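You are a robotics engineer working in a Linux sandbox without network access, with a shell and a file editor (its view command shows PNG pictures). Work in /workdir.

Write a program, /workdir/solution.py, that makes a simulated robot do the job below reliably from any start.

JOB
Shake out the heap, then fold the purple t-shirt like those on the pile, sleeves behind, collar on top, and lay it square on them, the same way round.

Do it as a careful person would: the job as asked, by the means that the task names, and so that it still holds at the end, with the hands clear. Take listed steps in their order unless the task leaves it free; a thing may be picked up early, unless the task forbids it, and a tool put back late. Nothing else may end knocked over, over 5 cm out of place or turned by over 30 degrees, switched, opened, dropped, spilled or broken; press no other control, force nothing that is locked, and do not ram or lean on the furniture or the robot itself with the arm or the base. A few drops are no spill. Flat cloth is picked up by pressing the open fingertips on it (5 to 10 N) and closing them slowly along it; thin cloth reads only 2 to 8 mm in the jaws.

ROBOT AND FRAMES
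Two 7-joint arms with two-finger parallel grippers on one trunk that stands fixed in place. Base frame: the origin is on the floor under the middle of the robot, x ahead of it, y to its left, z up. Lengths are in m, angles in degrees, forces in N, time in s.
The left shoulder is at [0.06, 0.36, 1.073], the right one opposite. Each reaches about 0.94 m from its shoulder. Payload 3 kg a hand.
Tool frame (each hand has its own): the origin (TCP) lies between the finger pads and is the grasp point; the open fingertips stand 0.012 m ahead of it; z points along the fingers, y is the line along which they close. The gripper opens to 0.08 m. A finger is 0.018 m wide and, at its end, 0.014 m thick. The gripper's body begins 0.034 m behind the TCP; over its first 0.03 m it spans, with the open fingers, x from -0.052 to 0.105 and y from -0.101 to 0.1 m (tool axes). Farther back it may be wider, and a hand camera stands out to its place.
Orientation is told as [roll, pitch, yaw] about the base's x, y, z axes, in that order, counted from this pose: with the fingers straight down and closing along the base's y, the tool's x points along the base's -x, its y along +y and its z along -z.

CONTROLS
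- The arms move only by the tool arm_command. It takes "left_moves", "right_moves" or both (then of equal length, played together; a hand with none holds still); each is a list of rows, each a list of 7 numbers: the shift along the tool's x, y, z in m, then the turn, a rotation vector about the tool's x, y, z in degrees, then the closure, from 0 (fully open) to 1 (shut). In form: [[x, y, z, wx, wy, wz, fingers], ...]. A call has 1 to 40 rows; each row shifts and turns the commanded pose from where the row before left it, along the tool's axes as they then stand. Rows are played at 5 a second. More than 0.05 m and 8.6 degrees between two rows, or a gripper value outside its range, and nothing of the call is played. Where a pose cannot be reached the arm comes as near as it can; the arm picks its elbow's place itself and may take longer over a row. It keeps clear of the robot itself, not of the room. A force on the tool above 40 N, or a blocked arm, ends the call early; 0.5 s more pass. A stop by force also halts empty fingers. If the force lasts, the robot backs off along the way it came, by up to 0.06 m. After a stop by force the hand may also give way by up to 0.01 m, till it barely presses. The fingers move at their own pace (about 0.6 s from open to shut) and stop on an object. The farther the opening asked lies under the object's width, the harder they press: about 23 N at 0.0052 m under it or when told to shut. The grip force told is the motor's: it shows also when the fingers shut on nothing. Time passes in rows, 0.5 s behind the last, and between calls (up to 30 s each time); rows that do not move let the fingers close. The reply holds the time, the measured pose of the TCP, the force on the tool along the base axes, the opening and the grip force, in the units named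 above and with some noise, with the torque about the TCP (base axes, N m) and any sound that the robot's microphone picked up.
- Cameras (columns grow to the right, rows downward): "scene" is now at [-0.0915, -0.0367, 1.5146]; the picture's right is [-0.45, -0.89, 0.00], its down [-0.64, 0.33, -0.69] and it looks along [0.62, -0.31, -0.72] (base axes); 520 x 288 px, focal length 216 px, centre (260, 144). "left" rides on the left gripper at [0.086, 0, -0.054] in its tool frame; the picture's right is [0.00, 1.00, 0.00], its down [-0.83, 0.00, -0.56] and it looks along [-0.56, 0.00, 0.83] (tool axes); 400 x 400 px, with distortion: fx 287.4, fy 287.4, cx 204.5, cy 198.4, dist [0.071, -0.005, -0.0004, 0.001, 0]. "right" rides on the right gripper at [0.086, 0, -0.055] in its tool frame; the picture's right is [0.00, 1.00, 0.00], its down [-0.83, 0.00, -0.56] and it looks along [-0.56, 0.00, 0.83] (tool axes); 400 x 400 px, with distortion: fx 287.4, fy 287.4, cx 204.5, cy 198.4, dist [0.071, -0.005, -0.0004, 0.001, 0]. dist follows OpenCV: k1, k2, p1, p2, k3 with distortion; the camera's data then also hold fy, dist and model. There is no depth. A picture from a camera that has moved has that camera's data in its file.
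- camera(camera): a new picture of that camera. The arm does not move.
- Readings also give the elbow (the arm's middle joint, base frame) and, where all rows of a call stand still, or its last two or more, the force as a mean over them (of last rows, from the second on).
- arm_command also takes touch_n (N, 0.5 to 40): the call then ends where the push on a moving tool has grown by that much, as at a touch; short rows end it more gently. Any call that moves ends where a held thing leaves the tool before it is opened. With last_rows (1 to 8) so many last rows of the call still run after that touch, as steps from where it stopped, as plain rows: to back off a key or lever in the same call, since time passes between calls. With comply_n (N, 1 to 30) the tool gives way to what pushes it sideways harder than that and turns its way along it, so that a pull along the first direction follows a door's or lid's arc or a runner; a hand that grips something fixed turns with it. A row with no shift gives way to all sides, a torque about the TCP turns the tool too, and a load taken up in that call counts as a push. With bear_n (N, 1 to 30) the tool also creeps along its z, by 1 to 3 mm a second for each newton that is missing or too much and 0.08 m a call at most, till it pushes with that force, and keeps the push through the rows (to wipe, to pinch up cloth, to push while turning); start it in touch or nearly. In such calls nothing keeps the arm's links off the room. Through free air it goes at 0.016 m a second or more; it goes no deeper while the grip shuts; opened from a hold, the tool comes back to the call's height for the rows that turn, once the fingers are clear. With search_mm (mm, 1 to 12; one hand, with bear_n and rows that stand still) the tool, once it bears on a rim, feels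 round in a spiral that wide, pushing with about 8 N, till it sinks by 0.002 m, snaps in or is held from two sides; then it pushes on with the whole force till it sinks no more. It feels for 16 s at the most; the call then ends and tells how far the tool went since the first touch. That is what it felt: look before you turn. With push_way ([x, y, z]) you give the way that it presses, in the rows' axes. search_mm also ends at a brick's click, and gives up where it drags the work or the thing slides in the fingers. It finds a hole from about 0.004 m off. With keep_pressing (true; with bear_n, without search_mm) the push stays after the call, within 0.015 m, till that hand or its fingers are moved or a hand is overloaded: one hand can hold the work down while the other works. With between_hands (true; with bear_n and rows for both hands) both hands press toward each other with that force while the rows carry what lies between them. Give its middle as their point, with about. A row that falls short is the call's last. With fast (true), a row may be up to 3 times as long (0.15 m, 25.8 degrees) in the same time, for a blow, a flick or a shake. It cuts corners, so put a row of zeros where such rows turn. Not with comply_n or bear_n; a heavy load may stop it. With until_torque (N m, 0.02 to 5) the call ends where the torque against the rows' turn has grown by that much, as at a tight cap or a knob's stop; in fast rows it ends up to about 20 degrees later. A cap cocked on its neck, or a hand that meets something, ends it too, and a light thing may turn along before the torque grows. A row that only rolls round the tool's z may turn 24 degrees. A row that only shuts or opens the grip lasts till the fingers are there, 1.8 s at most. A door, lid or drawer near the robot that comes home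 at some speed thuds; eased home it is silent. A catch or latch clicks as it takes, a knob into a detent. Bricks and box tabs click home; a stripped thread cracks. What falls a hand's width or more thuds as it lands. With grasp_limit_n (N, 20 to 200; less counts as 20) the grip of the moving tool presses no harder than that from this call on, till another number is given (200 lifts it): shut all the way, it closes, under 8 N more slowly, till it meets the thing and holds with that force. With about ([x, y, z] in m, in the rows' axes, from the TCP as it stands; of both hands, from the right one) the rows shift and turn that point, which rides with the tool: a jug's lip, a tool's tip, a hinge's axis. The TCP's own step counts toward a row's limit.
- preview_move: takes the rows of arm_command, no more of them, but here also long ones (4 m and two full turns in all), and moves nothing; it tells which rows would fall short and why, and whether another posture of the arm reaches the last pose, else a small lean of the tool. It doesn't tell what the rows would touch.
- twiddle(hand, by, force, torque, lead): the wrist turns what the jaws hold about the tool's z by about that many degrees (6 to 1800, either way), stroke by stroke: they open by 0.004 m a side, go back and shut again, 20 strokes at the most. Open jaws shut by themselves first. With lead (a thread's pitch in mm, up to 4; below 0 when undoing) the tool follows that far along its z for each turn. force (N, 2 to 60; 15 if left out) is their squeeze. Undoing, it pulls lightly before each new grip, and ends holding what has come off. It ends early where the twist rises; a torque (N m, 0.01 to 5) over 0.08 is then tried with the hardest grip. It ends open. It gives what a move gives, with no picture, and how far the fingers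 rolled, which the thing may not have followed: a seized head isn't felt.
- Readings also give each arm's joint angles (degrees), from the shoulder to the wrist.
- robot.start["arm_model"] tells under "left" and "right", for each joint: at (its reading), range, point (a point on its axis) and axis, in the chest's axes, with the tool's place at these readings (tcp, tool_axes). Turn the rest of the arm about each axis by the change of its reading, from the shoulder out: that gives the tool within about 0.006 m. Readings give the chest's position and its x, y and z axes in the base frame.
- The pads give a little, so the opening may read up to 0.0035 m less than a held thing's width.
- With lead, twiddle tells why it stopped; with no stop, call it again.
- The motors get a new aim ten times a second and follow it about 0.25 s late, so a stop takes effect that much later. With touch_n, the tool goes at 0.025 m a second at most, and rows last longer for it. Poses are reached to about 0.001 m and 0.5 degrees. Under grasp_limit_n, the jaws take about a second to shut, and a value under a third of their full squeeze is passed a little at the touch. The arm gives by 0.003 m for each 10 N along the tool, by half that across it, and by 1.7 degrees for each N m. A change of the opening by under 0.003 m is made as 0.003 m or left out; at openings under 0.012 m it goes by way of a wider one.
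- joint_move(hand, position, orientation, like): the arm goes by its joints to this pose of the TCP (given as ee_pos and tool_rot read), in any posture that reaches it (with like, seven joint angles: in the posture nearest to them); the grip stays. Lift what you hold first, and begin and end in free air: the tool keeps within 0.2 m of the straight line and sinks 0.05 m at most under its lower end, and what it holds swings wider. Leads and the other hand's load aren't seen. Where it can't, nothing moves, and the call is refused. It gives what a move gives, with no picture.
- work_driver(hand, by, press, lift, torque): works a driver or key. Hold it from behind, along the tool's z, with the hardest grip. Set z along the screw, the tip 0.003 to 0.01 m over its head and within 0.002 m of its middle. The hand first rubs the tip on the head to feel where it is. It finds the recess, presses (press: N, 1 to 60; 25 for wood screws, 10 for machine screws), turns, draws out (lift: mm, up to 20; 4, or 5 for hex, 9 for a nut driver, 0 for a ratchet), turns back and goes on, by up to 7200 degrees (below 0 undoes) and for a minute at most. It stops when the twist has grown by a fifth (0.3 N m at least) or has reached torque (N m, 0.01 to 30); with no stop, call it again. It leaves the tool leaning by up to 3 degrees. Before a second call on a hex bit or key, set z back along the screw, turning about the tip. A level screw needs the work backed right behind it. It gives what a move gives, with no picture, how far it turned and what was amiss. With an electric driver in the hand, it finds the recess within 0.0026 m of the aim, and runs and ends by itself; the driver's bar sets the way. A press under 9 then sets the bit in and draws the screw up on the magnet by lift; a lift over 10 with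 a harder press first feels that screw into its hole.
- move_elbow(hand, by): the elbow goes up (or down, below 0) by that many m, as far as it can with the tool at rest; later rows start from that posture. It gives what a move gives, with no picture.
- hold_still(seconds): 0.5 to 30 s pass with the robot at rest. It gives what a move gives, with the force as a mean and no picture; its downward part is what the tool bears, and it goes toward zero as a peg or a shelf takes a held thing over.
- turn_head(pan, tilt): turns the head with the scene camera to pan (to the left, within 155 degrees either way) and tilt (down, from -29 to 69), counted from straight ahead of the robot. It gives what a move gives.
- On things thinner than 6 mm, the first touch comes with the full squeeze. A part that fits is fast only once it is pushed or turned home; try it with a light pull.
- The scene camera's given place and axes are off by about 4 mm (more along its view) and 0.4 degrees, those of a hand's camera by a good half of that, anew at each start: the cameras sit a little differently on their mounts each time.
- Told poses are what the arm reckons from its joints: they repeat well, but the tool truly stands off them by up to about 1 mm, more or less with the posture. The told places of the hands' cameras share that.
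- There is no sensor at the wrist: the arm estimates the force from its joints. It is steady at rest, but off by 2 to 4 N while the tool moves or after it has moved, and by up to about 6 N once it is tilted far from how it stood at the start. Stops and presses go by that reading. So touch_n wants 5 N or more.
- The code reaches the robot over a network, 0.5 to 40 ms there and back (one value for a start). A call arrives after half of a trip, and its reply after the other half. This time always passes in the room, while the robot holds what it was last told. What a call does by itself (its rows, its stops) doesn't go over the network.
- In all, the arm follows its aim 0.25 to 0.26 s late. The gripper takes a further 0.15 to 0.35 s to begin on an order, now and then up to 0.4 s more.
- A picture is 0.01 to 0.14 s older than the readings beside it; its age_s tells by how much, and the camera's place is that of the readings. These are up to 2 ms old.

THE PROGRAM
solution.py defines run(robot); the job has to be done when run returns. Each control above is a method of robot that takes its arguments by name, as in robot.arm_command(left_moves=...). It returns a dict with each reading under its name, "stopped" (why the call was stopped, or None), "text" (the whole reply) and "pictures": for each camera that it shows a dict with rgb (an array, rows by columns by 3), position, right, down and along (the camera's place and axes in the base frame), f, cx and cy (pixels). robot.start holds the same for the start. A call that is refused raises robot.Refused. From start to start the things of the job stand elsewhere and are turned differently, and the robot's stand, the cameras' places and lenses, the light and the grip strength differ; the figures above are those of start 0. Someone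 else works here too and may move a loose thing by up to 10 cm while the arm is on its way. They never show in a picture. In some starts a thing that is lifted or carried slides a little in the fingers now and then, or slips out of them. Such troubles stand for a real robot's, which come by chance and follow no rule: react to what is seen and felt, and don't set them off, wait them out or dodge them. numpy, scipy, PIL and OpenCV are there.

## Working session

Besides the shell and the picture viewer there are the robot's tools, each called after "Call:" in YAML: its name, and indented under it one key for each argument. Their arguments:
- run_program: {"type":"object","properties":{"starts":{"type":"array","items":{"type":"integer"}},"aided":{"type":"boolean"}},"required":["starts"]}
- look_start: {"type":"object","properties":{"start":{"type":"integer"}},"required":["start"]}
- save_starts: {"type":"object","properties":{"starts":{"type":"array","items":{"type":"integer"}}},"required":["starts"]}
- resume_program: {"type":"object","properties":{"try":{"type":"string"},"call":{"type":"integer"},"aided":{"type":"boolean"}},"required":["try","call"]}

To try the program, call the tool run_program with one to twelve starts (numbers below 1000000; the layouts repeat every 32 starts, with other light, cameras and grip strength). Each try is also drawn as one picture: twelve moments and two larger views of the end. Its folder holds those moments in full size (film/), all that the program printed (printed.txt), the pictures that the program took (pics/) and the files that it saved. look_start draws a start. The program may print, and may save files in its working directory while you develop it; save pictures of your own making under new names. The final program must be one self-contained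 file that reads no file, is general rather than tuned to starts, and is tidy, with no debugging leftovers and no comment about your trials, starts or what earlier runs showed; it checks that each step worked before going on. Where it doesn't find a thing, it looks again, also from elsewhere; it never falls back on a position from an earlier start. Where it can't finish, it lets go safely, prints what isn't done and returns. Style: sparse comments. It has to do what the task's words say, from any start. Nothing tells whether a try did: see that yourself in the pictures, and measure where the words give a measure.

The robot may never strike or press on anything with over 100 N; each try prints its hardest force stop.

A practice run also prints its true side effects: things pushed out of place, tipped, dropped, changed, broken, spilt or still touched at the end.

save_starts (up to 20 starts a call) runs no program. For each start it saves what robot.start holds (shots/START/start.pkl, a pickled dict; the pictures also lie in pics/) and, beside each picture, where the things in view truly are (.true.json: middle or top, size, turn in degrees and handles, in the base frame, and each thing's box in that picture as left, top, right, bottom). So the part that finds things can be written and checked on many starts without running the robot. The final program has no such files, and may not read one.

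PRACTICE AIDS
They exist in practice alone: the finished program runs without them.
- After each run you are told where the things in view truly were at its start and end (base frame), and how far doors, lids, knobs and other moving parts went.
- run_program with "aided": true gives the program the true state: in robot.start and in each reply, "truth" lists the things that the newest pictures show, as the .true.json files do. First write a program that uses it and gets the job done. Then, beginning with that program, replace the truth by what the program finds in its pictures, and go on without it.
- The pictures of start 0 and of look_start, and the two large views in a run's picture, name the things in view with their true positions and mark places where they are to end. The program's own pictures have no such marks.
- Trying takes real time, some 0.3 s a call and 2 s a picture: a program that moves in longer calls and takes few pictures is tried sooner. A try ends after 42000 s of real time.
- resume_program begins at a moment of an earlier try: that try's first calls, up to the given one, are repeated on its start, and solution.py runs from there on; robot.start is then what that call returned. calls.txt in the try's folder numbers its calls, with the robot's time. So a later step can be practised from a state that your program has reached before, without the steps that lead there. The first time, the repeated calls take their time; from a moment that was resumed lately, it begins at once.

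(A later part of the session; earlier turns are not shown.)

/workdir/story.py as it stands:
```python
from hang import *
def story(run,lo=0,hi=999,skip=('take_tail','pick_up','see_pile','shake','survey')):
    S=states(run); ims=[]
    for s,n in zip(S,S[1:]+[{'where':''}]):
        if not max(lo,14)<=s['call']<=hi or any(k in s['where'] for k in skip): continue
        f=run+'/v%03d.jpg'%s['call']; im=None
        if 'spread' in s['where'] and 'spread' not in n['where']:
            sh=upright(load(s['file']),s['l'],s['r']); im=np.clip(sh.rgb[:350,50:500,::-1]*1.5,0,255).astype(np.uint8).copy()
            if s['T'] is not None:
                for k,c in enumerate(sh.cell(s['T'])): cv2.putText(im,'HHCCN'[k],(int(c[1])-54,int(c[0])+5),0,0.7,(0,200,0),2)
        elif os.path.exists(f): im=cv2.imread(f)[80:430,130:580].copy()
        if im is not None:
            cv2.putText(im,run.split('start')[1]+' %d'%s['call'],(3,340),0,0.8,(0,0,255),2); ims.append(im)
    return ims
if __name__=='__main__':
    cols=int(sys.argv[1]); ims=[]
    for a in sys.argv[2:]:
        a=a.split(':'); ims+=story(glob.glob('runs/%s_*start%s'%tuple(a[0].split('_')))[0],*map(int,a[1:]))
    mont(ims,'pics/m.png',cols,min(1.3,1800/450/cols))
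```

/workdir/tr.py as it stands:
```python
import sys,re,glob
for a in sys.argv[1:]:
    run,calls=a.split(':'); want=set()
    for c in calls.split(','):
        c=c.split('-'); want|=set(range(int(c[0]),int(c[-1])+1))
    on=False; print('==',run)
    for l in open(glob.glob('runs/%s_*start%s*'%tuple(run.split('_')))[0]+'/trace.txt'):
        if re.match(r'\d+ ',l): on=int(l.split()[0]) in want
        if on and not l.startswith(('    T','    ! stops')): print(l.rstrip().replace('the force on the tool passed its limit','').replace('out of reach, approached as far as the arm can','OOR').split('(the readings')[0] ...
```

```bash
cd /workdir && ls && ls dev && wc -l dev/*.py && python3 story.py 5 023_2 && python3 tr.py 023_2:13-45
```

```text
__pycache__
build.sh
cls.py
dev
ed.py
feat.py
gaps.py
hang.py
ik.py
mk.sh
mock
mock.py
mont.py
ortho0.py
p1.py
pics
pinches.py
raw.py
runs
shots
solution.py
start0
story.py
swiv.py
t1.py
tools.py
tr.py
base.py
base_old.py
col.py
dbg.py
e1.py
e2.py
e3.py
e4.py
e5.py
e6.py
job.py
job_old.py
pile.py
shirt.py
vis.py
x1.py
x2.py
x3.py
x4.py
   253 dev/base.py
   187 dev/base_old.py
    16 dev/col.py
    43 dev/dbg.py
    19 dev/e1.py
    59 dev/e2.py
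    37 dev/e3.py
    12 dev/e4.py
   151 dev/e5.py
    31 dev/e6.py
   520 dev/job.py
   417 dev/job_old.py
    23 dev/pile.py
    83 dev/shirt.py
   103 dev/vis.py
    15 dev/x1.py
    37 dev/x2.py
    31 dev/x3.py
    26 dev/x4.py
  2063 total
== 023_2
13 205.2 look<view<overview ['right']
# strip {left:[-0.1285,0.0022],right:[0.0921,0.0106]} {left:[-0.1258,0.6147],right:[0.134,0.6053]}
14 208.7 soft<pinch<take_end 06:55:22
    l [0.4774,0.0273,0.7708] [0,-12,-60] F [0.9,1.4,0.9] w 0.0394 0.1 e [0.25,0.23,1.31] q [30,30,8,135,7,4,-30]
    r [0.6987,0.0017,0.7719] [-0,-18,68] F [-0.7,-2.3,2] w 0.0398 0.0 e [0.36,-0.3,1.18] q [4,57,27,90,-21,26,-32]
15 211.1 soft<grip<pinch 06:55:58
    l [0.4789,0.0261,0.7649] [0,-12,-61] F [3.1,1.3,5.8] w 0.0048 30.5 e [0.26,0.23,1.3] q [30,31,8,134,6,4,-30]
    r [0.6983,0.0017,0.7708] [-0,-18,68] F [0.5,0.3,5.9] w 0.0065 11.5 e [0.36,-0.3,1.18] q [4,57,27,90,-21,26,-32]
16 212.8 soft<grip<squeeze 06:56:27
    l [0.4785,0.0265,0.7649] [0,-12,-61] F [2.8,1.2,6.6] w 0.0048 31.3 e [0.26,0.23,1.3] q [30,31,8,134,6,4,-30]
    r [0.6983,0.0017,0.7708] [-0,-18,68] F [0.4,0.5,6] w 0.0065 11.9 e [0.36,-0.3,1.18] q [4,57,27,90,-21,26,-32]
17 216.4 soft<fold_across 06:57:17
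    l [0.4841,0.1358,1.136] [-0,-32,-62] F [4.8,0.5,-1.2] w 0.0048 31.2 e [-0.03,0.26,1.37] q [-25,-35,41,140,57,57,-76]
    r [0.7389,0.124,1.136] [0,-32,67] F [-0.6,-0.2,0.6] w 0.0044 30.7 e [0.32,-0.26,1.24] q [11,47,39,58,-12,55,-30]
18 216.4 look<collar_end<fold_across ['scene']
# drawn 0.3017
19 220.4 soft<fold_across 06:58:13
    l [0.4689,-0.1994,0.7842] [0,-24,-63] F [3.4,3.3,-0.1] w 0.0048 30.9 e [0.1,0.06,1.2] q [-87,-56,140,100,82,28,-63]
    r [0.7242,-0.2105,0.7846] [0,-24,67] F [-2.1,0.6,2.3] w 0.0044 30.7 e [0.34,-0.44,1.21] q [-24,52,36,104,-14,21,-57]
20 222.3 soft<release<fold_across 06:58:40
    l [0.4679,-0.2,0.8628] [0,-24,-63] F [1.7,1.4,-0.3] w 0.0394 0.1 e [0.08,0.08,1.25] q [-82,-48,133,105,73,31,-56]
    r [0.7246,-0.2109,0.8632] [0,-24,67] F [1.4,0.2,0.4] w 0.0405 0.0 e [0.32,-0.44,1.26] q [-28,44,41,107,-11,28,-57]
21 224.4 soft<overview<double_back 06:58:48
    l [0.5506,-0.0219,1.199] [0,8,-2] F [2.1,1.7,-0.4] w 0.0796 0.1 e [0.15,0.16,1.31] q [-93,-37,102,74,38,103,15]
    r [0.535,-0.4014,1.198] [0,8,-2] F [-0.2,0.2,0.4] w 0.0799 0.1 e [0.09,-0.31,1.39] q [-56,-15,45,110,9,89,-11]
22 229.1 unwind<overview<double_back 06:58:51
    l [0.5508,-0.0216,1.199] [0,8,-2] F [2,1.9,-0.1] w 0.0796 0.0 e [0.19,0.25,1.35] q [48,17,-14,76,8,94,32]
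    r [0.5352,-0.4016,1.198] [0,8,-2] F [1.4,0.8,0.8] w 0.0799 0.0 e [0.09,-0.31,1.39] q [-56,-15,45,109,9,89,-11]
23 229.1 look<view<overview ['left']
24 229.1 look<view<overview ['right']
# packet {left:[-0.1063,0.0072],right:[0.156,0.0078]} {left:[-0.0925,0.2769],right:[0.1591,0.2619]}
25 232.5 soft<pinch<take_end 06:59:02
    l [0.5004,0.0188,0.7761] [0,-12,-61] F [1.1,0.5,1.7] w 0.0398 0.0 e [0.23,0.2,1.3] q [42,31,-2,129,31,9,-50]
    r [0.7624,0.0021,0.7764] [-0,-18,67] F [-0.3,-0.4,2.7] w 0.0401 0.0 e [0.38,-0.31,1.12] q [0,70,38,69,-33,39,-30]
26 235.8 soft<grip<pinch 07:00:27
    l [0.5013,0.0187,0.7707] [0,-12,-60] F [2.3,1.9,5.8] w 0.0037 7.0 e [0.24,0.2,1.3] q [42,32,-2,129,31,9,-49]
    r [0.7623,0.0029,0.772] [0,-18,67] F [-2.5,-1,4.3] w 0.0024 12.2 e [0.38,-0.31,1.12] q [1,70,38,69,-33,39,-31]
27 237.5 soft<grip<squeeze 07:01:01
    l [0.5011,0.0187,0.7705] [0,-12,-60] F [2,1.6,7] w 0.0037 7.1 e [0.24,0.2,1.3] q [42,32,-1,129,31,9,-50]
    r [0.7623,0.0028,0.772] [0,-18,67] F [-2.5,-0.8,4.2] w 0.0024 13.3 e [0.38,-0.31,1.12] q [0,70,38,69,-33,39,-31]
28 240.6 soft<double_back 07:01:53
    l [0.48,0.1412,0.9371] [-0,-30,-62] F [2.6,1.6,-1.1] w 0.0031 4.4 e [0.11,0.32,1.39] q [-3,-4,32,150,69,20,-95]
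    r [0.7412,0.1285,0.9373] [-0,-30,68] F [-1.6,-0.6,-0.7] w 0.0024 12.2 e [0.36,-0.27,1.17] q [6,61,44,68,-28,38,-26]
29 240.6 look<collar_end<double_back ['scene']
# drawn 0.1071
30 243.0 soft<double_back 07:02:34
    l [0.4735,-0.0615,0.7928] [0,-22,-69] F [2.4,1.2,0.7] w 0.0027 4.6 e [0.25,0.21,1.29] q [34,33,14,127,35,1,-58]
    r [0.7314,-0.1005,0.7928] [0,-22,62] F [-0.7,0.7,0.3] w 0.0024 12.5 e [0.36,-0.39,1.19] q [-16,57,38,96,-34,24,-28]
31 245.5 soft<release<double_back 07:03:11
    l [0.4731,-0.061,0.8728] [0,-22,-69] F [2.6,-0.1,-0.8] w 0.0398 0.0 e [0.2,0.23,1.34] q [40,20,8,131,30,10,-51]
    r [0.732,-0.0997,0.873] [0,-22,61] F [0.5,-2.3,2] w 0.0405 0.1 e [0.34,-0.4,1.23] q [-20,49,44,98,-30,30,-29]
32 248.3 soft<overview<roll_on 07:03:13
    l [0.5534,-0.0001,1.198] [-0,8,-2] F [2.3,1.6,-0.5] w 0.0799 0.1 e [0.19,0.27,1.36] q [32,14,3,80,4,92,33]
    r [0.5349,-0.3809,1.199] [0,8,-2] F [0,-0.7,1] w 0.0799 0.0 e [0.1,-0.28,1.39] q [-67,-20,55,109,14,91,-13]
33 248.3 look<view<overview ['left']
34 248.3 look<view<overview ['right']
# doubled {left:[-0.1206,0.0035],right:[0.1256,-0.0131]}
35 252.3 soft<pinch<take_end 07:03:44
    l [0.4793,-0.0699,0.7835] [0,-12,-67] F [3.5,0.6,3.2] w 0.0398 0.0 e [0.24,0.2,1.29] q [40,34,5,122,7,13,-29]
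    r [0.7282,-0.096,0.7838] [-0,-18,61] F [0,-0.2,-1] w 0.0394 0.0 e [0.37,-0.39,1.18] q [-15,59,40,93,-39,29,-23]
36 255.9 soft<grip<pinch 07:05:23
    l [0.4797,-0.0707,0.776] [0,-12,-67] F [3.4,0.8,2.4] w 0.0027 7.1 e [0.25,0.19,1.28] q [40,35,5,122,7,12,-29]
    r [0.7298,-0.0938,0.7697] [-0,-18,62] F [1.2,-0.8,2.8] w 0.0017 30.8 e [0.37,-0.38,1.17] q [-14,61,38,92,-40,29,-23]
37 257.6 soft<grip<squeeze 07:06:06
    l [0.4797,-0.0703,0.7761] [0,-12,-67] F [3.3,0.7,2.8] w 0.0027 7.6 e [0.25,0.19,1.28] q [40,35,5,122,7,12,-29]
    r [0.7298,-0.0938,0.7697] [-0,-18,62] F [1.2,-0.9,2.7] w 0.0017 31.0 e [0.37,-0.38,1.17] q [-14,61,38,92,-40,29,-23]
38 260.2 soft<roll_on 07:06:51
    l [0.4489,-0.2647,0.8592] [-0,-26,-68] F [1.7,1.2,-1.3] w 0.0024 7.1 e [0.21,0.14,1.26] q [54,40,5,102,9,13,-20]
    r [0.6957,-0.3013,0.8588] [-0,-26,62] F [2.7,0.1,-1.8] w 0.0017 31.1 e [0.28,-0.54,1.24] q [-53,50,56,116,-34,26,-44]
39 260.2 look<roll_on ['scene']
40 262.3 soft<roll_on 07:07:21
    l [0.4257,-0.4144,0.7785] [1,-30,-69] F [2.5,0.6,-0.7] w 0.0024 7.2 e [0.2,0.06,1.09] q [65,72,-1,57,5,21,-7]
    r [0.6745,-0.452,0.7782] [0,-18,62] F [1.2,-0.8,0.9] w 0.0017 31.1 e [0.26,-0.58,1.21] q [-59,55,47,111,-39,30,-54]
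41 264.0 soft<release<roll_on 07:07:39
    l [0.4257,-0.4144,0.8577] [1,-30,-69] F [3.4,-0.1,-1.1] w 0.0394 0.0 e [0.19,0.07,1.15] q [66,62,-2,64,6,24,-8]
    r [0.6746,-0.4522,0.8569] [0,-18,61] F [-0.5,0.3,0.1] w 0.0398 0.1 e [0.23,-0.57,1.25] q [-65,47,55,114,-33,37,-55]
42 267.0 soft<overview 07:07:42
    l [0.5526,-0.0015,1.199] [-0,8,-3] F [2,-0.3,0.5] w 0.0796 0.2 e [0.18,0.26,1.36] q [48,15,-16,79,8,93,30]
    r [0.5351,-0.3809,1.199] [0,8,-2] F [-0.4,-0.4,1.1] w 0.0799 0.0 e [0.09,-0.44,1.39] q [-122,19,128,110,-13,90,12]
43 271.4 unwind<overview 07:07:45
    l [0.5526,-0.0016,1.199] [-0,8,-3] F [1.5,0.3,0.1] w 0.0796 0.0 e [0.18,0.26,1.36] q [48,15,-16,79,8,93,30]
    r [0.5355,-0.3805,1.199] [-0,8,-3] F [-0.3,0.5,-0.3] w 0.0799 0.0 e [0.09,-0.36,1.4] q [-3,-10,0,110,0,88,0]
44 271.4 look<view<overview ['left']
45 271.4 look<view<overview ['right']
```

```bash
cd /workdir && cat dev/base.py
```

```text
import contextlib

import cv2
import numpy as np
from scipy import ndimage, optimize
from scipy.spatial.transform import Rotation as Rot

HANDS = ("left", "right")
OTHER = {"left": "right", "right": "left"}
SIDE = {"left": 1.0, "right": -1.0}
SHOULDER = {h: np.array([0.06, 0.36 * SIDE[h], 1.073]) for h in HANDS}
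DOWN = np.diag([-1.0, 1.0, -1.0])
UP = np.array([0.0, 0.0, 1.0])
TIP = 0.012
CELL = 0.002
REACH = 0.695
PALM = np.array([(x, y, -0.034) for x, side in ((-0.052, 0.025), (-0.03, 0.101), (0.03, 0.101), (0.07, 0.025), (0.105, 0.025))
                 for y in np.linspace(-side, side, 9)])


class Trouble(Exception):
    pass


def unit(v):
    v = np.asarray(v, float)
    return v / (np.linalg.norm(v) + 1e-12)


def at(xy, z):
    return np.array([xy[0], xy[1], z], float)


def way(degrees):
    return np.array([np.cos(np.radians(degrees)), np.sin(np.radians(degrees))])


def bearing(v):
    return float(np.degrees(np.arctan2(v[1], v[0])))


def wrap(degrees):
    return (degrees + 180.0) % 360.0 - 180.0


def rpy(roll=0, pitch=0, yaw=0):
    return Rot.from_euler("xyz", [roll, pitch, yaw], degrees=True).as_matrix() @ DOWN


def aim(heading, tilt=0.0, roll=0.0):
    """Fingers raised by tilt from straight down toward heading, then rolled about themselves."""
    return Rot.from_euler("zyz", [roll, -tilt, heading], degrees=True).as_matrix() @ DOWN


def azimuth(hand, p):
    return bearing(np.asarray(p)[:2] - SHOULDER[hand][:2])


def stretch(hand, p, R):
    """Distance from the shoulder to the wrist for this pose of the tool."""
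    v = np.asarray(p) - 0.207 * R[..., 2] - SHOULDER[hand]
    along = np.sum(v * R[..., 2], -1)
    return np.hypot(along, np.sqrt(abs(np.sum(v * v, -1) - along ** 2)) - 0.088)


def lean(hand, p, R, reach=REACH):
    """R, leant outward from the shoulder as little as brings p within reach."""
    if stretch(hand, p, R) <= reach:
        return R
    axis = at(way(azimuth(hand, p) - 90), 0)
    options = Rot.from_rotvec(np.radians(np.arange(110))[:, None] * axis).as_matrix() @ R
    lengths = stretch(hand, p, options)
    return options[np.argmax((lengths <= reach) | (np.diff(lengths, append=9) > -0.0003))]


def wrist_turn(hand, p, heading):
    """How far this heading turns the last joint from the middle of its range."""
    return wrap(heading - azimuth(hand, p) + 45 * SIDE[hand])


def to_angles(hand, p, R):
    """The swing of the fingers from straight down (two numbers) and their heading, unwrapped for the wrist."""
    swing = unit(np.cross(-UP, R[:, 2])) * np.degrees(np.arccos(np.clip(-R[2, 2], -1, 1)))
    heading = bearing(-Rot.from_rotvec(-swing, degrees=True).apply(R[:, 0]))
    return at(swing, wrist_turn(hand, p, heading) + azimuth(hand, p) - 45 * SIDE[hand])


def from_angles(angles):
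    return Rot.from_rotvec(at(angles, 0), degrees=True).as_matrix() @ aim(angles[2])


class Frame:
    """Level axes: the first runs along heading, the second to the right of it."""

    def __init__(self, origin, heading):
        self.origin, self.heading = np.asarray(origin, float)[:2], heading
        self.axes = np.array([way(heading), way(heading - 90)])

    def place(self, points):
        return self.origin + np.asarray(points, float) @ self.axes

    def local(self, points):
        return (np.asarray(points, float)[..., :2] - self.origin) @ self.axes.T


def project(pic, points):
    d = np.asarray(points, float) - pic["position"]
    z = np.maximum(d @ pic["along"], 1e-3)
    x, y = d @ pic["right"] / z, d @ pic["down"] / z
    if "dist" in pic:
        k1, k2, p1, p2, _ = pic["dist"]
        r = np.minimum(x * x + y * y, 3.0)
        k = 1 + k1 * r + k2 * r * r
        x, y = x * k + 2 * p1 * x * y + p2 * (r + 2 * x * x), y * k + p1 * (r + 2 * y * y) + 2 * p2 * x * y
    return np.stack([pic["cx"] + pic["f"] * x, pic["cy"] + pic.get("fy", pic["f"]) * y], -1)


def rays(pic, pixels):
    uv = np.asarray(pixels, float).reshape(-1, 1, 2)
    K = np.array([[pic["f"], 0, pic["cx"]], [0, pic.get("fy", pic["f"]), pic["cy"]], [0, 0, 1]])
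    n = cv2.undistortPoints(uv, K, np.asarray(pic.get("dist", np.zeros(5)), float)).reshape(-1, 2)
    d = n[:, :1] * pic["right"] + n[:, 1:] * pic["down"] + pic["along"]
    return d / np.linalg.norm(d, axis=1, keepdims=True)


def on_plane(pic, pixels, point, normal=UP):
    d = rays(pic, pixels)
    return pic["position"] + d * (np.dot(point - pic["position"], normal) / (d @ normal))[:, None]


def purple(rgb):
    r, g, b = np.moveaxis(cv2.GaussianBlur(rgb, (3, 3), 0).astype(np.float32) + 4, -1, 0)
    return (b > 1.13 * g) & (r > 0.98 * g) & (r < 1.15 * b)


def largest(mask):
    labels, n = ndimage.label(mask)
    if n == 0:
        return mask
    return labels == 1 + np.argmax(np.bincount(labels.ravel())[1:])


def pixels(mask):
    return np.argwhere(mask)[:, ::-1].astype(float)


class Arms:
    def __init__(self, robot):
        self.robot = robot
        self.state = dict(robot.start)
        self.closure = {h: 1.0 if self.width(h) < 0.025 else 1 - self.width(h) / 0.08 for h in HANDS}

    def note(self, reply):
        self.state.update(reply)
        return reply

    def pos(self, hand):
        return np.array(self.state[hand + "_ee_pos"], float)

    def rot(self, hand):
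        return rpy(*self.state[hand + "_tool_rot"])

    def width(self, hand):
        return self.state[hand + "_width"]

    def span(self):
        return np.linalg.norm(self.pos("left") - self.pos("right"))

    def force(self, hand):
        return np.array(self.state[hand + "_contact_force"], float)

    def look(self, camera):
        pic = dict(self.note(self.robot.camera(camera=camera))["pictures"][camera])
        if camera in HANDS:
            pic["fingers"] = finger_corners(self.pos(camera), self.rot(camera), self.width(camera))
        return pic

    def play(self, tracks, **options):
        """Plays a list of (position, rotation, closure) for each hand, five a second, and checks the arrival."""
        rows = {}
        for hand, track in tracks.items():
            p, R = self.pos(hand), self.rot(hand)
            rows[hand] = []
            for q, S, closure in track:
                turn = Rot.from_matrix(R.T @ S).as_rotvec(degrees=True)
                rows[hand].append([*map(float, R.T @ (q - p)), *map(float, turn), float(np.clip(closure, 0, 1))])
                if np.linalg.norm(q - p) > 0.049 or np.linalg.norm(turn) > 8.5:
                    options["fast"] = True
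                p, R = q, S
                self.closure[hand] = closure
        for i in range(0, len(next(iter(rows.values()))), 40):
            reply = self.note(self.robot.arm_command(**{h + "_moves": r[i:i + 40] for h, r in rows.items()}, **options))
            if "touch_n" in options:
                return reply
            if reply["stopped"]:
                raise Trouble(reply["stopped"])
            for hand, track in tracks.items():
                miss = self.pos(hand) - track[:i + 40][-1][0]
                if np.linalg.norm(miss) > (0.05 if "bear_n" in options else 0.025):
                    raise Trouble(f"the {hand} hand fell short")
        return reply

    def path(self, *legs, **options):
        """Each leg gives (position, rotation, closure) for its hands; what is left out stays."""
        hands = [h for h in HANDS if any(h in leg for leg in legs)]
        now = {h: (self.pos(h), self.rot(h), self.closure[h]) for h in hands}
        tracks = {h: [] for h in hands}
        for leg in legs:
            count, ends = leg.get("rows", 1), {}
            for h in hands:
                goal = [old if new is None else new for old, new in zip(now[h], [*leg.get(h, ()), None, None, None])]
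                ends[h] = [np.r_[p, to_angles(h, p, R), c] for p, R, c in (now[h], goal)]
                change = ends[h][1] - ends[h][0]
                count = max(count, 5 * np.linalg.norm(change[:3]) / leg.get("speed", 0.4),
                            5 * np.linalg.norm(change[3:6]) / leg.get("spin", 75.0))
            share = np.linspace(0, 1, int(np.ceil(count)) + 1)[1:]
            eased = share - leg.get("ease", 0.6) * np.sin(2 * np.pi * share) / (2 * np.pi)
            for h, (first, last) in ends.items():
                tracks[h] += [(v[:3], lean(h, v[:3], from_angles(v[3:6]), REACH + 0.012), v[6])
                              for v in first + eased[:, None] * (last - first)]
                now[h] = tracks[h][-1]
        return self.play(tracks, **options)

    def raise_elbows(self):
        """Brings back an elbow that has swung out to the side."""
        for hand in HANDS:
            wrist = self.pos(hand) - 0.207 * self.rot(hand)[:, 2]
            if abs((self.state[hand + "_elbow"] - SHOULDER[hand])[:2] @ way(azimuth(hand, wrist) + 90)) > 0.09:
                try:
                    self.note(self.robot.move_elbow(hand=hand, by=0.3))
                except self.robot.Refused:
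                    dbg("elbow refused", sys.exc_info()[1])  #D
                    pass

    def unwind(self, hand, swing=0):
        """Gives an empty arm its plain posture back, the upper arm twisted outward by swing."""
        angles = self.state[hand + "_joint angles"]
        if abs(angles[2] - swing) > 22:
            like = [-SIDE[hand] * azimuth(hand, self.pos(hand)) - swing, 0, swing, angles[3], 0, *angles[5:]]
            try:
                self.note(self.robot.joint_move(hand=hand, position=self.state[hand + "_ee_pos"],
                                                orientation=self.state[hand + "_tool_rot"], like=like))
            except self.robot.Refused:
                dbg("unwind refused", sys.exc_info()[1])  #D
                pass

    def move(self, **leg):
        return self.path(leg)

    def grip(self, hands, closures, **options):
        """Steps the fingers through the closures; the tool rocks a little so that no row waits for them."""
        return self.play({h: [(self.pos(h) + 0.001 * self.rot(h)[:, 0] * ((i + 1) % 2), self.rot(h), c)
                              for i, c in enumerate(closures)] for h in hands}, **options)
```

View /workdir/pics/m.png

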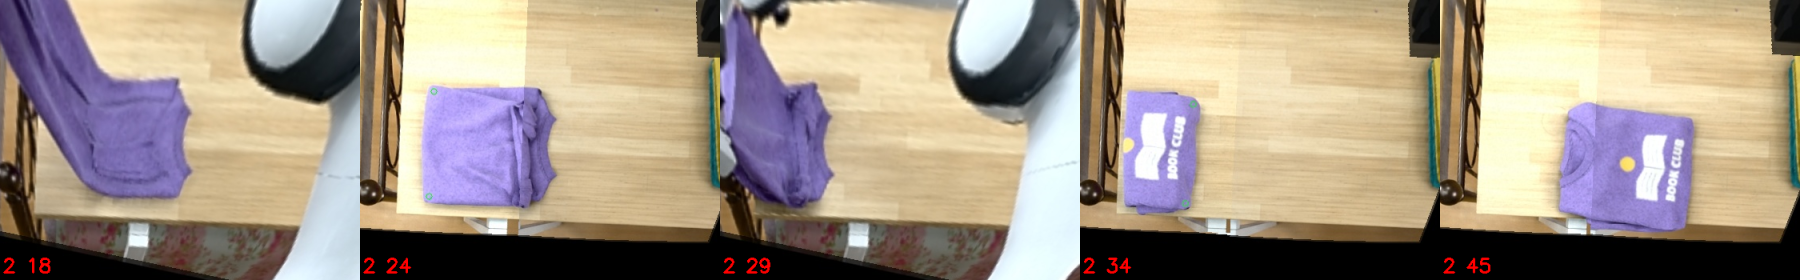

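```bash
cd /workdir && sed -n 1,270p dev/job.py
```

```text
class Bench(Arms):
    """The arms at the table: looking at it, and taking hold of cloth."""

    def spot(self, depth, across, height):
        return at(self.table.place([depth, across]), self.top + height)

    def lack(self, p, R):
        """How much room the hand's body lacks to the table and to the bedpost beside the table's corner."""
        points = p + PALM @ R.T
        (depth, across), height = self.table.local(points).T, points[:, 2] - self.top
        post = np.linalg.norm([depth - 0.047, across + 0.06, np.maximum(height - 0.046, 0)], axis=0) - 0.032
        return max(0.007 - post.min(), 0.012 - np.maximum(height, -depth).min(), 0)

    def pose(self, hand, p, heading, tilt=0.0, floor=0.0):
        R = lean(hand, p, aim(heading, tilt))
        p = at(p, max(p[2], self.top + floor + 0.018 + 0.036 * abs(R[2, 1])))
        while self.lack(p - UP * floor, R) > 0:
            p = p + UP * 0.003
        return p, R

    def rest(self, hand):
        return self.spot(0.02, 0.3 - 0.38 * SIDE[hand], 0.3), aim(-50 * SIDE[hand]), 0.0

    def pair(self, depth, across, height, span, tilt=25):
        return {h: self.pose(h, self.spot(depth, across - SIDE[h] * span / 2, height), self.table.heading - 60 * SIDE[h], tilt)
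                for h in HANDS}

    def view(self, *hands, height=0.004):
        """The table as these hands' cameras show it, each place taken from the nearest that sees it."""
        sheets = [from_above(self.look(h), self.top + height) for h in hands]
        sheet = sheets[0]
        places = sheet.place(np.moveaxis(np.indices(sheet.seen.shape), 0, -1))
        far = [np.linalg.norm(places - self.pos(h), axis=-1) + 9 * ~s.seen for h, s in zip(hands, sheets)]
        sheet.rgb = np.choose(np.argmin(far, 0)[..., None], [s.rgb for s in sheets])
        sheet.seen = (np.min(far, 0) < 9) & (self.table.local(places)[..., 0] < 0.57)
        snap(sheet)  #D
        return sheet

    def overview(self, left=0.14, right=0.58, height=0.004, swing=0):
        apart = {h: (self.pos(h) + [0, 0.09 * SIDE[h], 0.06],) for h in HANDS if self.span() < 0.33}
        self.path(apart, {h: (self.spot(0.1, across, 0.45), aim(self.table.heading, -8), 0.0) for h, across in zip(HANDS, (left, right))})
        self.unwind("left")
        self.unwind("right", swing)
        return self.view(*HANDS, height=height)

    def survey(self):
        self.top = 0.745
        self.move(left=([0.45, 0.04, 1.2], aim(0, -15)), right=([0.58, -0.64, 1.2], aim(0, -15)))
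        left = self.look("left")
        self.table = Frame(*find_table(left, self.top))
        self.move(left=(self.spot(0.08, 0.1, 0.04), aim(0)))
        self.path(dict(left=(self.spot(0.08, 0.1, -0.01),), speed=0.012, ease=0), touch_n=5)
        self.top = self.pos("left")[2] - TIP - 0.0007 + 0.0003 * self.force("left")[2]
        self.table = Frame(*find_table(left, self.top))
        self.hem_line = max(0.035, self.table.local([0.7, 0.12])[1])
        self.home, self.size = find_pile(self.look("right"), self.top + 0.036)
        self.pile, self.ledge, self.topped = self.home, dict.fromkeys((-90, 0, 90, 180), 0.0), False
        self.note(self.robot.turn_head(pan=-12, tilt=28))
        self.move(left=(self.pos("left") + UP * 0.12,))
        dbg("survey", self.top, self.table, self.home, self.size)  #D

    def stance(self, hand, point, heading, freedom=30, tilt=0):
        """The rotation for a pinch: closing across heading as nearly as reach allows, both fingertips level."""
        p = at(point, self.top + TIP)

        def cost(option):
            flip, turn, slant = option
            R = aim(heading + flip + turn, slant)
            return (2000 * (max(stretch(hand, p, R) - REACH, 0) + self.lack(p, R)) + abs(turn) / 3 + abs(slant - tilt) / 4
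                    + flip / 12 + 3 * max(abs(wrist_turn(hand, p, heading + flip + turn)) - 138, 0))

        flip, turn, slant = min(((f, t, s) for f in (0, 180) for t in range(-freedom, freedom + 1, 15)
                                 for s in range(-36, 19, 6)), key=cost)
        return aim(heading + flip + turn, slant)

    def pinch(self, goals, opening=0.055, thickness=0.004):
        """Presses the open fingertips down and closes them along the cloth; goals gives each hand its stance."""
        closure = 1 - opening / 0.08
        turned = {h: self.stance(h, *goal) for h, goal in goals.items()}
        low = {h: at(goals[h][0], self.top + thickness + 0.009 * abs(R[2, 0])) - TIP * R[:, 2] for h, R in turned.items()}
        span = np.linalg.norm(low["left"] - low["right"]) if len(low) == 2 else 1
        mark([g[0] for g in goals.values()])  #D
        if span < 0.215:
            raise Trouble("the cloth is too narrow for both hands")
        self.path({h: (low[h] + [0, 0.09 * SIDE[h], 0.16], R, closure) for h, R in turned.items() if span < 0.33},
                  {h: (low[h] + UP * 0.066, R, closure) for h, R in turned.items()} | {"speed": 0.2 if span < 0.33 else 0.4},
                  {h: (low[h] + UP * 0.002,) for h in goals} | {"speed": 0.12})
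        try:
            self.grip(goals, [*[closure] * round(1 + 250 * thickness), *np.arange(closure, 0.85, 0.09), 1, 1, 1], bear_n=6)
        except Trouble:
            self.path({h: (self.pos(h) + UP * 0.003,) for h in goals})
        self.squeeze(*goals)

    def squeeze(self, *hands):
        if min(self.state[h + "_grip_force"] for h in hands) < 14:
            self.grip(hands, [1] * 6)
        self.check(*hands)

    def check(self, *hands):
        for hand in hands:
            if self.width(hand) < 0.001:
                raise Trouble(f"the {hand} hand holds nothing")

    def release(self, *hands, rise=0.08):
        self.path({h: (self.pos(h) + UP * 0.002, None, 0.5) for h in hands},
                  {h: (self.pos(h) + UP * 0.01,) for h in hands} | {"rows": 3, "ease": 0},
                  {h: (self.pos(h) + UP * rise,) for h in hands} | {"speed": 0.2})


class PileWork(Bench):
    """The pile lies out of the left hand's reach, so it is slid to where it is needed and back."""

    def see_pile(self, near):
        for height in (0.38, 0.52):
            heading = azimuth("right", near.origin)
            self.move(right=(at(near.origin - 0.15 * height * way(heading), self.top + height), aim(heading, -15), 0.0))
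            self.unwind("right")
            found = find_pile(self.look("right"), self.top + 0.036 + 0.01 * self.topped, self.topped)
            if found and abs(found[1] - self.size).max() < 0.08:
                self.pile = Frame(found[0].origin, near.heading + wrap(4 * (found[0].heading - near.heading)) / 4)
                dbg("pile", near, *found)  #D
                return
        raise Trouble("the pile is not in view")

    def pusher(self, pile, direction, gap, height):
        reach = self.size[direction % 180 // 90] / 2 + 0.016 + gap
        R = aim(pile.heading + direction, 7 if self.topped or direction == 0 else 0)
        return at(pile.origin - reach * way(pile.heading + direction), self.top + height) - TIP * R[:, 2], R, 0.0

    def too_far(self, pile, direction):
        return stretch("right", *self.pusher(pile, direction, 0.025, 0.008)[:2]) - REACH - 0.012

    def push(self, arcs):
        """Pushes one side of the pile along the arcs with the open fingers and sees where it went."""
        direction, low = arcs[0][0], 0.0045
        course = [self.pile]
        for _, length, bend in arcs:
            count = int(length / 0.022) + 1
            course += [pushed(course[-1], [(direction, length * (i + 1) / count, bend)]) for i in range(count)]

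        def leg(pile, gap, height, **pace):
            return {"right": self.pusher(pile, direction, gap + self.ledge[direction], height)} | pace

        # The pads rise as they push, so that their friction does not jam the pile on the table.
        legs = [leg(course[0], 0.035, 0.11), leg(course[0], 0.035, 0.048, speed=0.15), leg(course[0], 0.035, low, speed=0.045, ease=0)]
        for i in range(0, len(course) - 1, 6):
            stroke = course[i:i + 7]
            legs += [leg(pile, 0, low + 0.0012 * j, speed=0.14 if j else 0.07, ease=0) for j, pile in enumerate(stroke)]
            legs += [leg(stroke[-1], 0.015, low + 0.0012 * len(stroke)), leg(stroke[-1], 0.015, low, rows=2)]
        try:
            self.path(*legs[:-1], leg(course[-1], 0.03, 0.02), leg(course[-1], 0.035, 0.13))
        except Trouble:
            back = self.pos("right") - at(0.015 * way(self.pile.heading + direction), 0)
            self.path({"right": (back,)}, {"right": (back + UP * 0.12,)})
            return self.see_pile(course[len(course) // 2])
        self.see_pile(course[-1])
        self.ledge[direction] += np.clip((self.pile.origin - course[-1].origin) @ way(self.pile.heading + direction), -0.008, 0.03)

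    def nudge(self, goal, choices):
        """Makes the first push of the best plan toward goal, if any helps; a long one ends short, to be finished after a look."""
        arcs, miss = min((plan_pushes(self.pile, goal, directions) for directions in choices), key=lambda plan: plan[1])
        dbg("plan", arcs, miss, offset(self.pile, goal))  #D
        arcs = [arc for arc in arcs if arc[1] > 0.005]
        if not arcs or miss > np.linalg.norm(offset(self.pile, goal)) - 0.007:
            return False
        direction = arcs[0][0]
        total = sum(length for d, length, _ in arcs if d == direction)
        share = 1 - 0.03 / total if total > 0.08 else 1
        self.push([(d, length * share, bend) for d, length, bend in arcs if d == direction])
        return True

    def drag(self, goal):
        """Draws the pile toward goal with the fingertips pressed on its top."""
        step = at(goal - self.pile.origin, 0) * 1.1
        p = at(self.pile.origin, self.top + 0.04 + TIP) + 0.04 * unit(step)
        R = self.stance("right", p, azimuth("right", p))
        self.path({"right": (p + UP * 0.06, R, 0.0)}, {"right": (p + UP * 0.01,), "speed": 0.1})
        self.path({"right": (p - UP * 0.01,), "speed": 0.012, "ease": 0}, touch_n=5)
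        with contextlib.suppress(Trouble):
            self.path({"rows": 3}, {"right": (self.pos("right") + step,), "speed": 0.06}, bear_n=14)
        self.move(right=(self.pos("right") + UP * 0.06,))
        return Frame(goal, self.pile.heading)

    def park_pile(self):
        """Makes room for the length of the shirt."""
        corners = self.pile.place(self.size / 2 * [[1, -1], [-1, -1]])
        lack = 0.79 - self.table.local(corners)[:, 1].min()
        if lack > 0.015:
            turn = np.clip(self.table.heading + 4 - self.pile.heading, -100 * lack, 100 * lack)
            length = lack - 0.002 * abs(turn)
            self.push([(-90, length, turn / length)])

    def fetch_pile(self, goal):
        self.see_pile(self.pile)
        for _ in range(7):
            if np.linalg.norm(self.pile.origin - goal.origin) < 0.1:
                if not self.nudge(goal, [(90, 90), (0,), (180,)]):
                    return
            elif self.too_far(self.pile, 90) > 0 or plan_pushes(self.pile, goal, (90, 90))[1] > 0.02:
                back = way((goal.heading + self.pile.heading) / 2 - 88)
                starts = [Frame(goal.origin + run * back, self.pile.heading) for run in np.arange(0.3, 0.1, -0.01)]
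                self.see_pile(self.drag(min(starts, key=lambda pile: max(self.too_far(pile, 90), -0.02)).origin))
            else:
                self.nudge(goal, [(90, 90)])
        raise Trouble("the pile would not come within reach of both hands")

    def return_pile(self):
        self.see_pile(self.pile)
        for _ in range(8):
            sides = [d for d in (0, 180, 90) if self.too_far(self.pile, d) < 0]
            choices = [(-90, -90, d) for d in sides if d != 90] + [(d, -90, -90) for d in sides if d != 90] + [(d,) for d in sides]
            if not self.nudge(self.home, choices or [(-90, -90)]):
                break
        if np.linalg.norm(offset(self.pile, self.home)) > 0.04:
            raise Trouble("the pile is not back in its place")


class Opening(PileWork):
    """From the heap to a hold by one hem corner and the shoulder above it."""

    def pick_up(self):
        """Takes the heap by its top, or a shirt that lies flatter by a corner."""
        sheet = self.overview()
        mask = ndimage.binary_fill_holes(cloth(sheet))
        middle = sheet.place(np.unravel_index(np.argmax(ndimage.distance_transform_edt(mask)), mask.shape))[:2]
        if mask.sum() * CELL ** 2 < 0.08:
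            self.path(dict(left=self.rest("left"), right=self.pose("right", at(middle, self.top + 0.16), 0) + (0.0,)),
                      dict(right=(at(middle, self.top + 0.042),), speed=0.2))
            self.grip(["right"], [0.4, 1, 1, 1, 1, 1])
            if self.width("right") > 0.001:
                return
            sheet = self.overview()

        def merit(p, inward, sharp):
            depth, across = self.table.local(p).T
            handy = (np.linalg.norm(p - SHOULDER["right"][:2], axis=1) < 0.78) & (depth > 0.02) & (across > 0.1)
            clear = (abs(self.pile.local(p)) > self.size / 2 + 0.06).any(1)
            return np.linalg.norm(p - middle, axis=1) + 0.04 * sharp + handy + clear

        tip, inward = best_corner(sheet, merit)
        self.move(left=self.rest("left"))
        self.pinch({"right": (tip + 0.03 * inward, bearing(inward))}, opening=0.07)

    def shake(self):
        """Lifts the shirt in the right hand, shakes it and tells how far it hangs down."""
        top = self.spot(0.15, 0.27, 0.85)
        jolts = [dict(right=(top - UP * dip,), speed=0.6, ease=0) for dip in (0.11, 0, 0.11, 0)]
        self.path(dict(right=(at(self.pos("right"), max(self.pos("right")[2], self.top + 0.13)),), ease=0.2),
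                  dict(right=self.pose("right", top, azimuth("right", top), 40), left=self.rest("left")), *jolts, dict(rows=2))
        self.check("right")
        sheet = upright(self.look("scene"), top + [0, 0.1, 0], top - [0, 0.1, 0])
        length = top[2] - sheet.points(cloth(sheet))[:, 2].min()
        dbg("length", length)  #D
        return length

    def take_tail(self, hand, length):
        """Trails the lowest end of the hanging shirt on the table and pinches that."""
        toward = self.table.heading - 90
        start = self.table.place([0.15, 0.11 if hand == "left" else 0.16])
        end = start + min(length, 0.4) * way(toward)
        watch = {hand: (at(start + 0.05 * way(toward), self.top + 0.27), aim(toward if hand == "left" else 0, -8), 0.0)}
        trail = dict(right=self.pose("right", at(end, self.top + max(length - 0.19, 0.15)), azimuth("right", end), 20), speed=0.25)
        self.path(dict(right=self.pose("right", at(start, self.top + length + 0.05), azimuth("right", start), 30), speed=0.3),
                  watch | trail)
        if hand == "right":
            self.path(dict(right=(at(end, self.top + 0.2), aim(0))), dict(right=(at(end, self.top + 0.21), None, 0.0), rows=4), watch)
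        tip, inward = best_corner(self.view(hand), lambda p, inward, sharp: 0.04 * sharp - p @ way(toward))
        self.pinch({hand: (tip + 0.02 * inward, toward + np.clip(wrap(bearing(inward) - toward), -45, 45), 45)})
```

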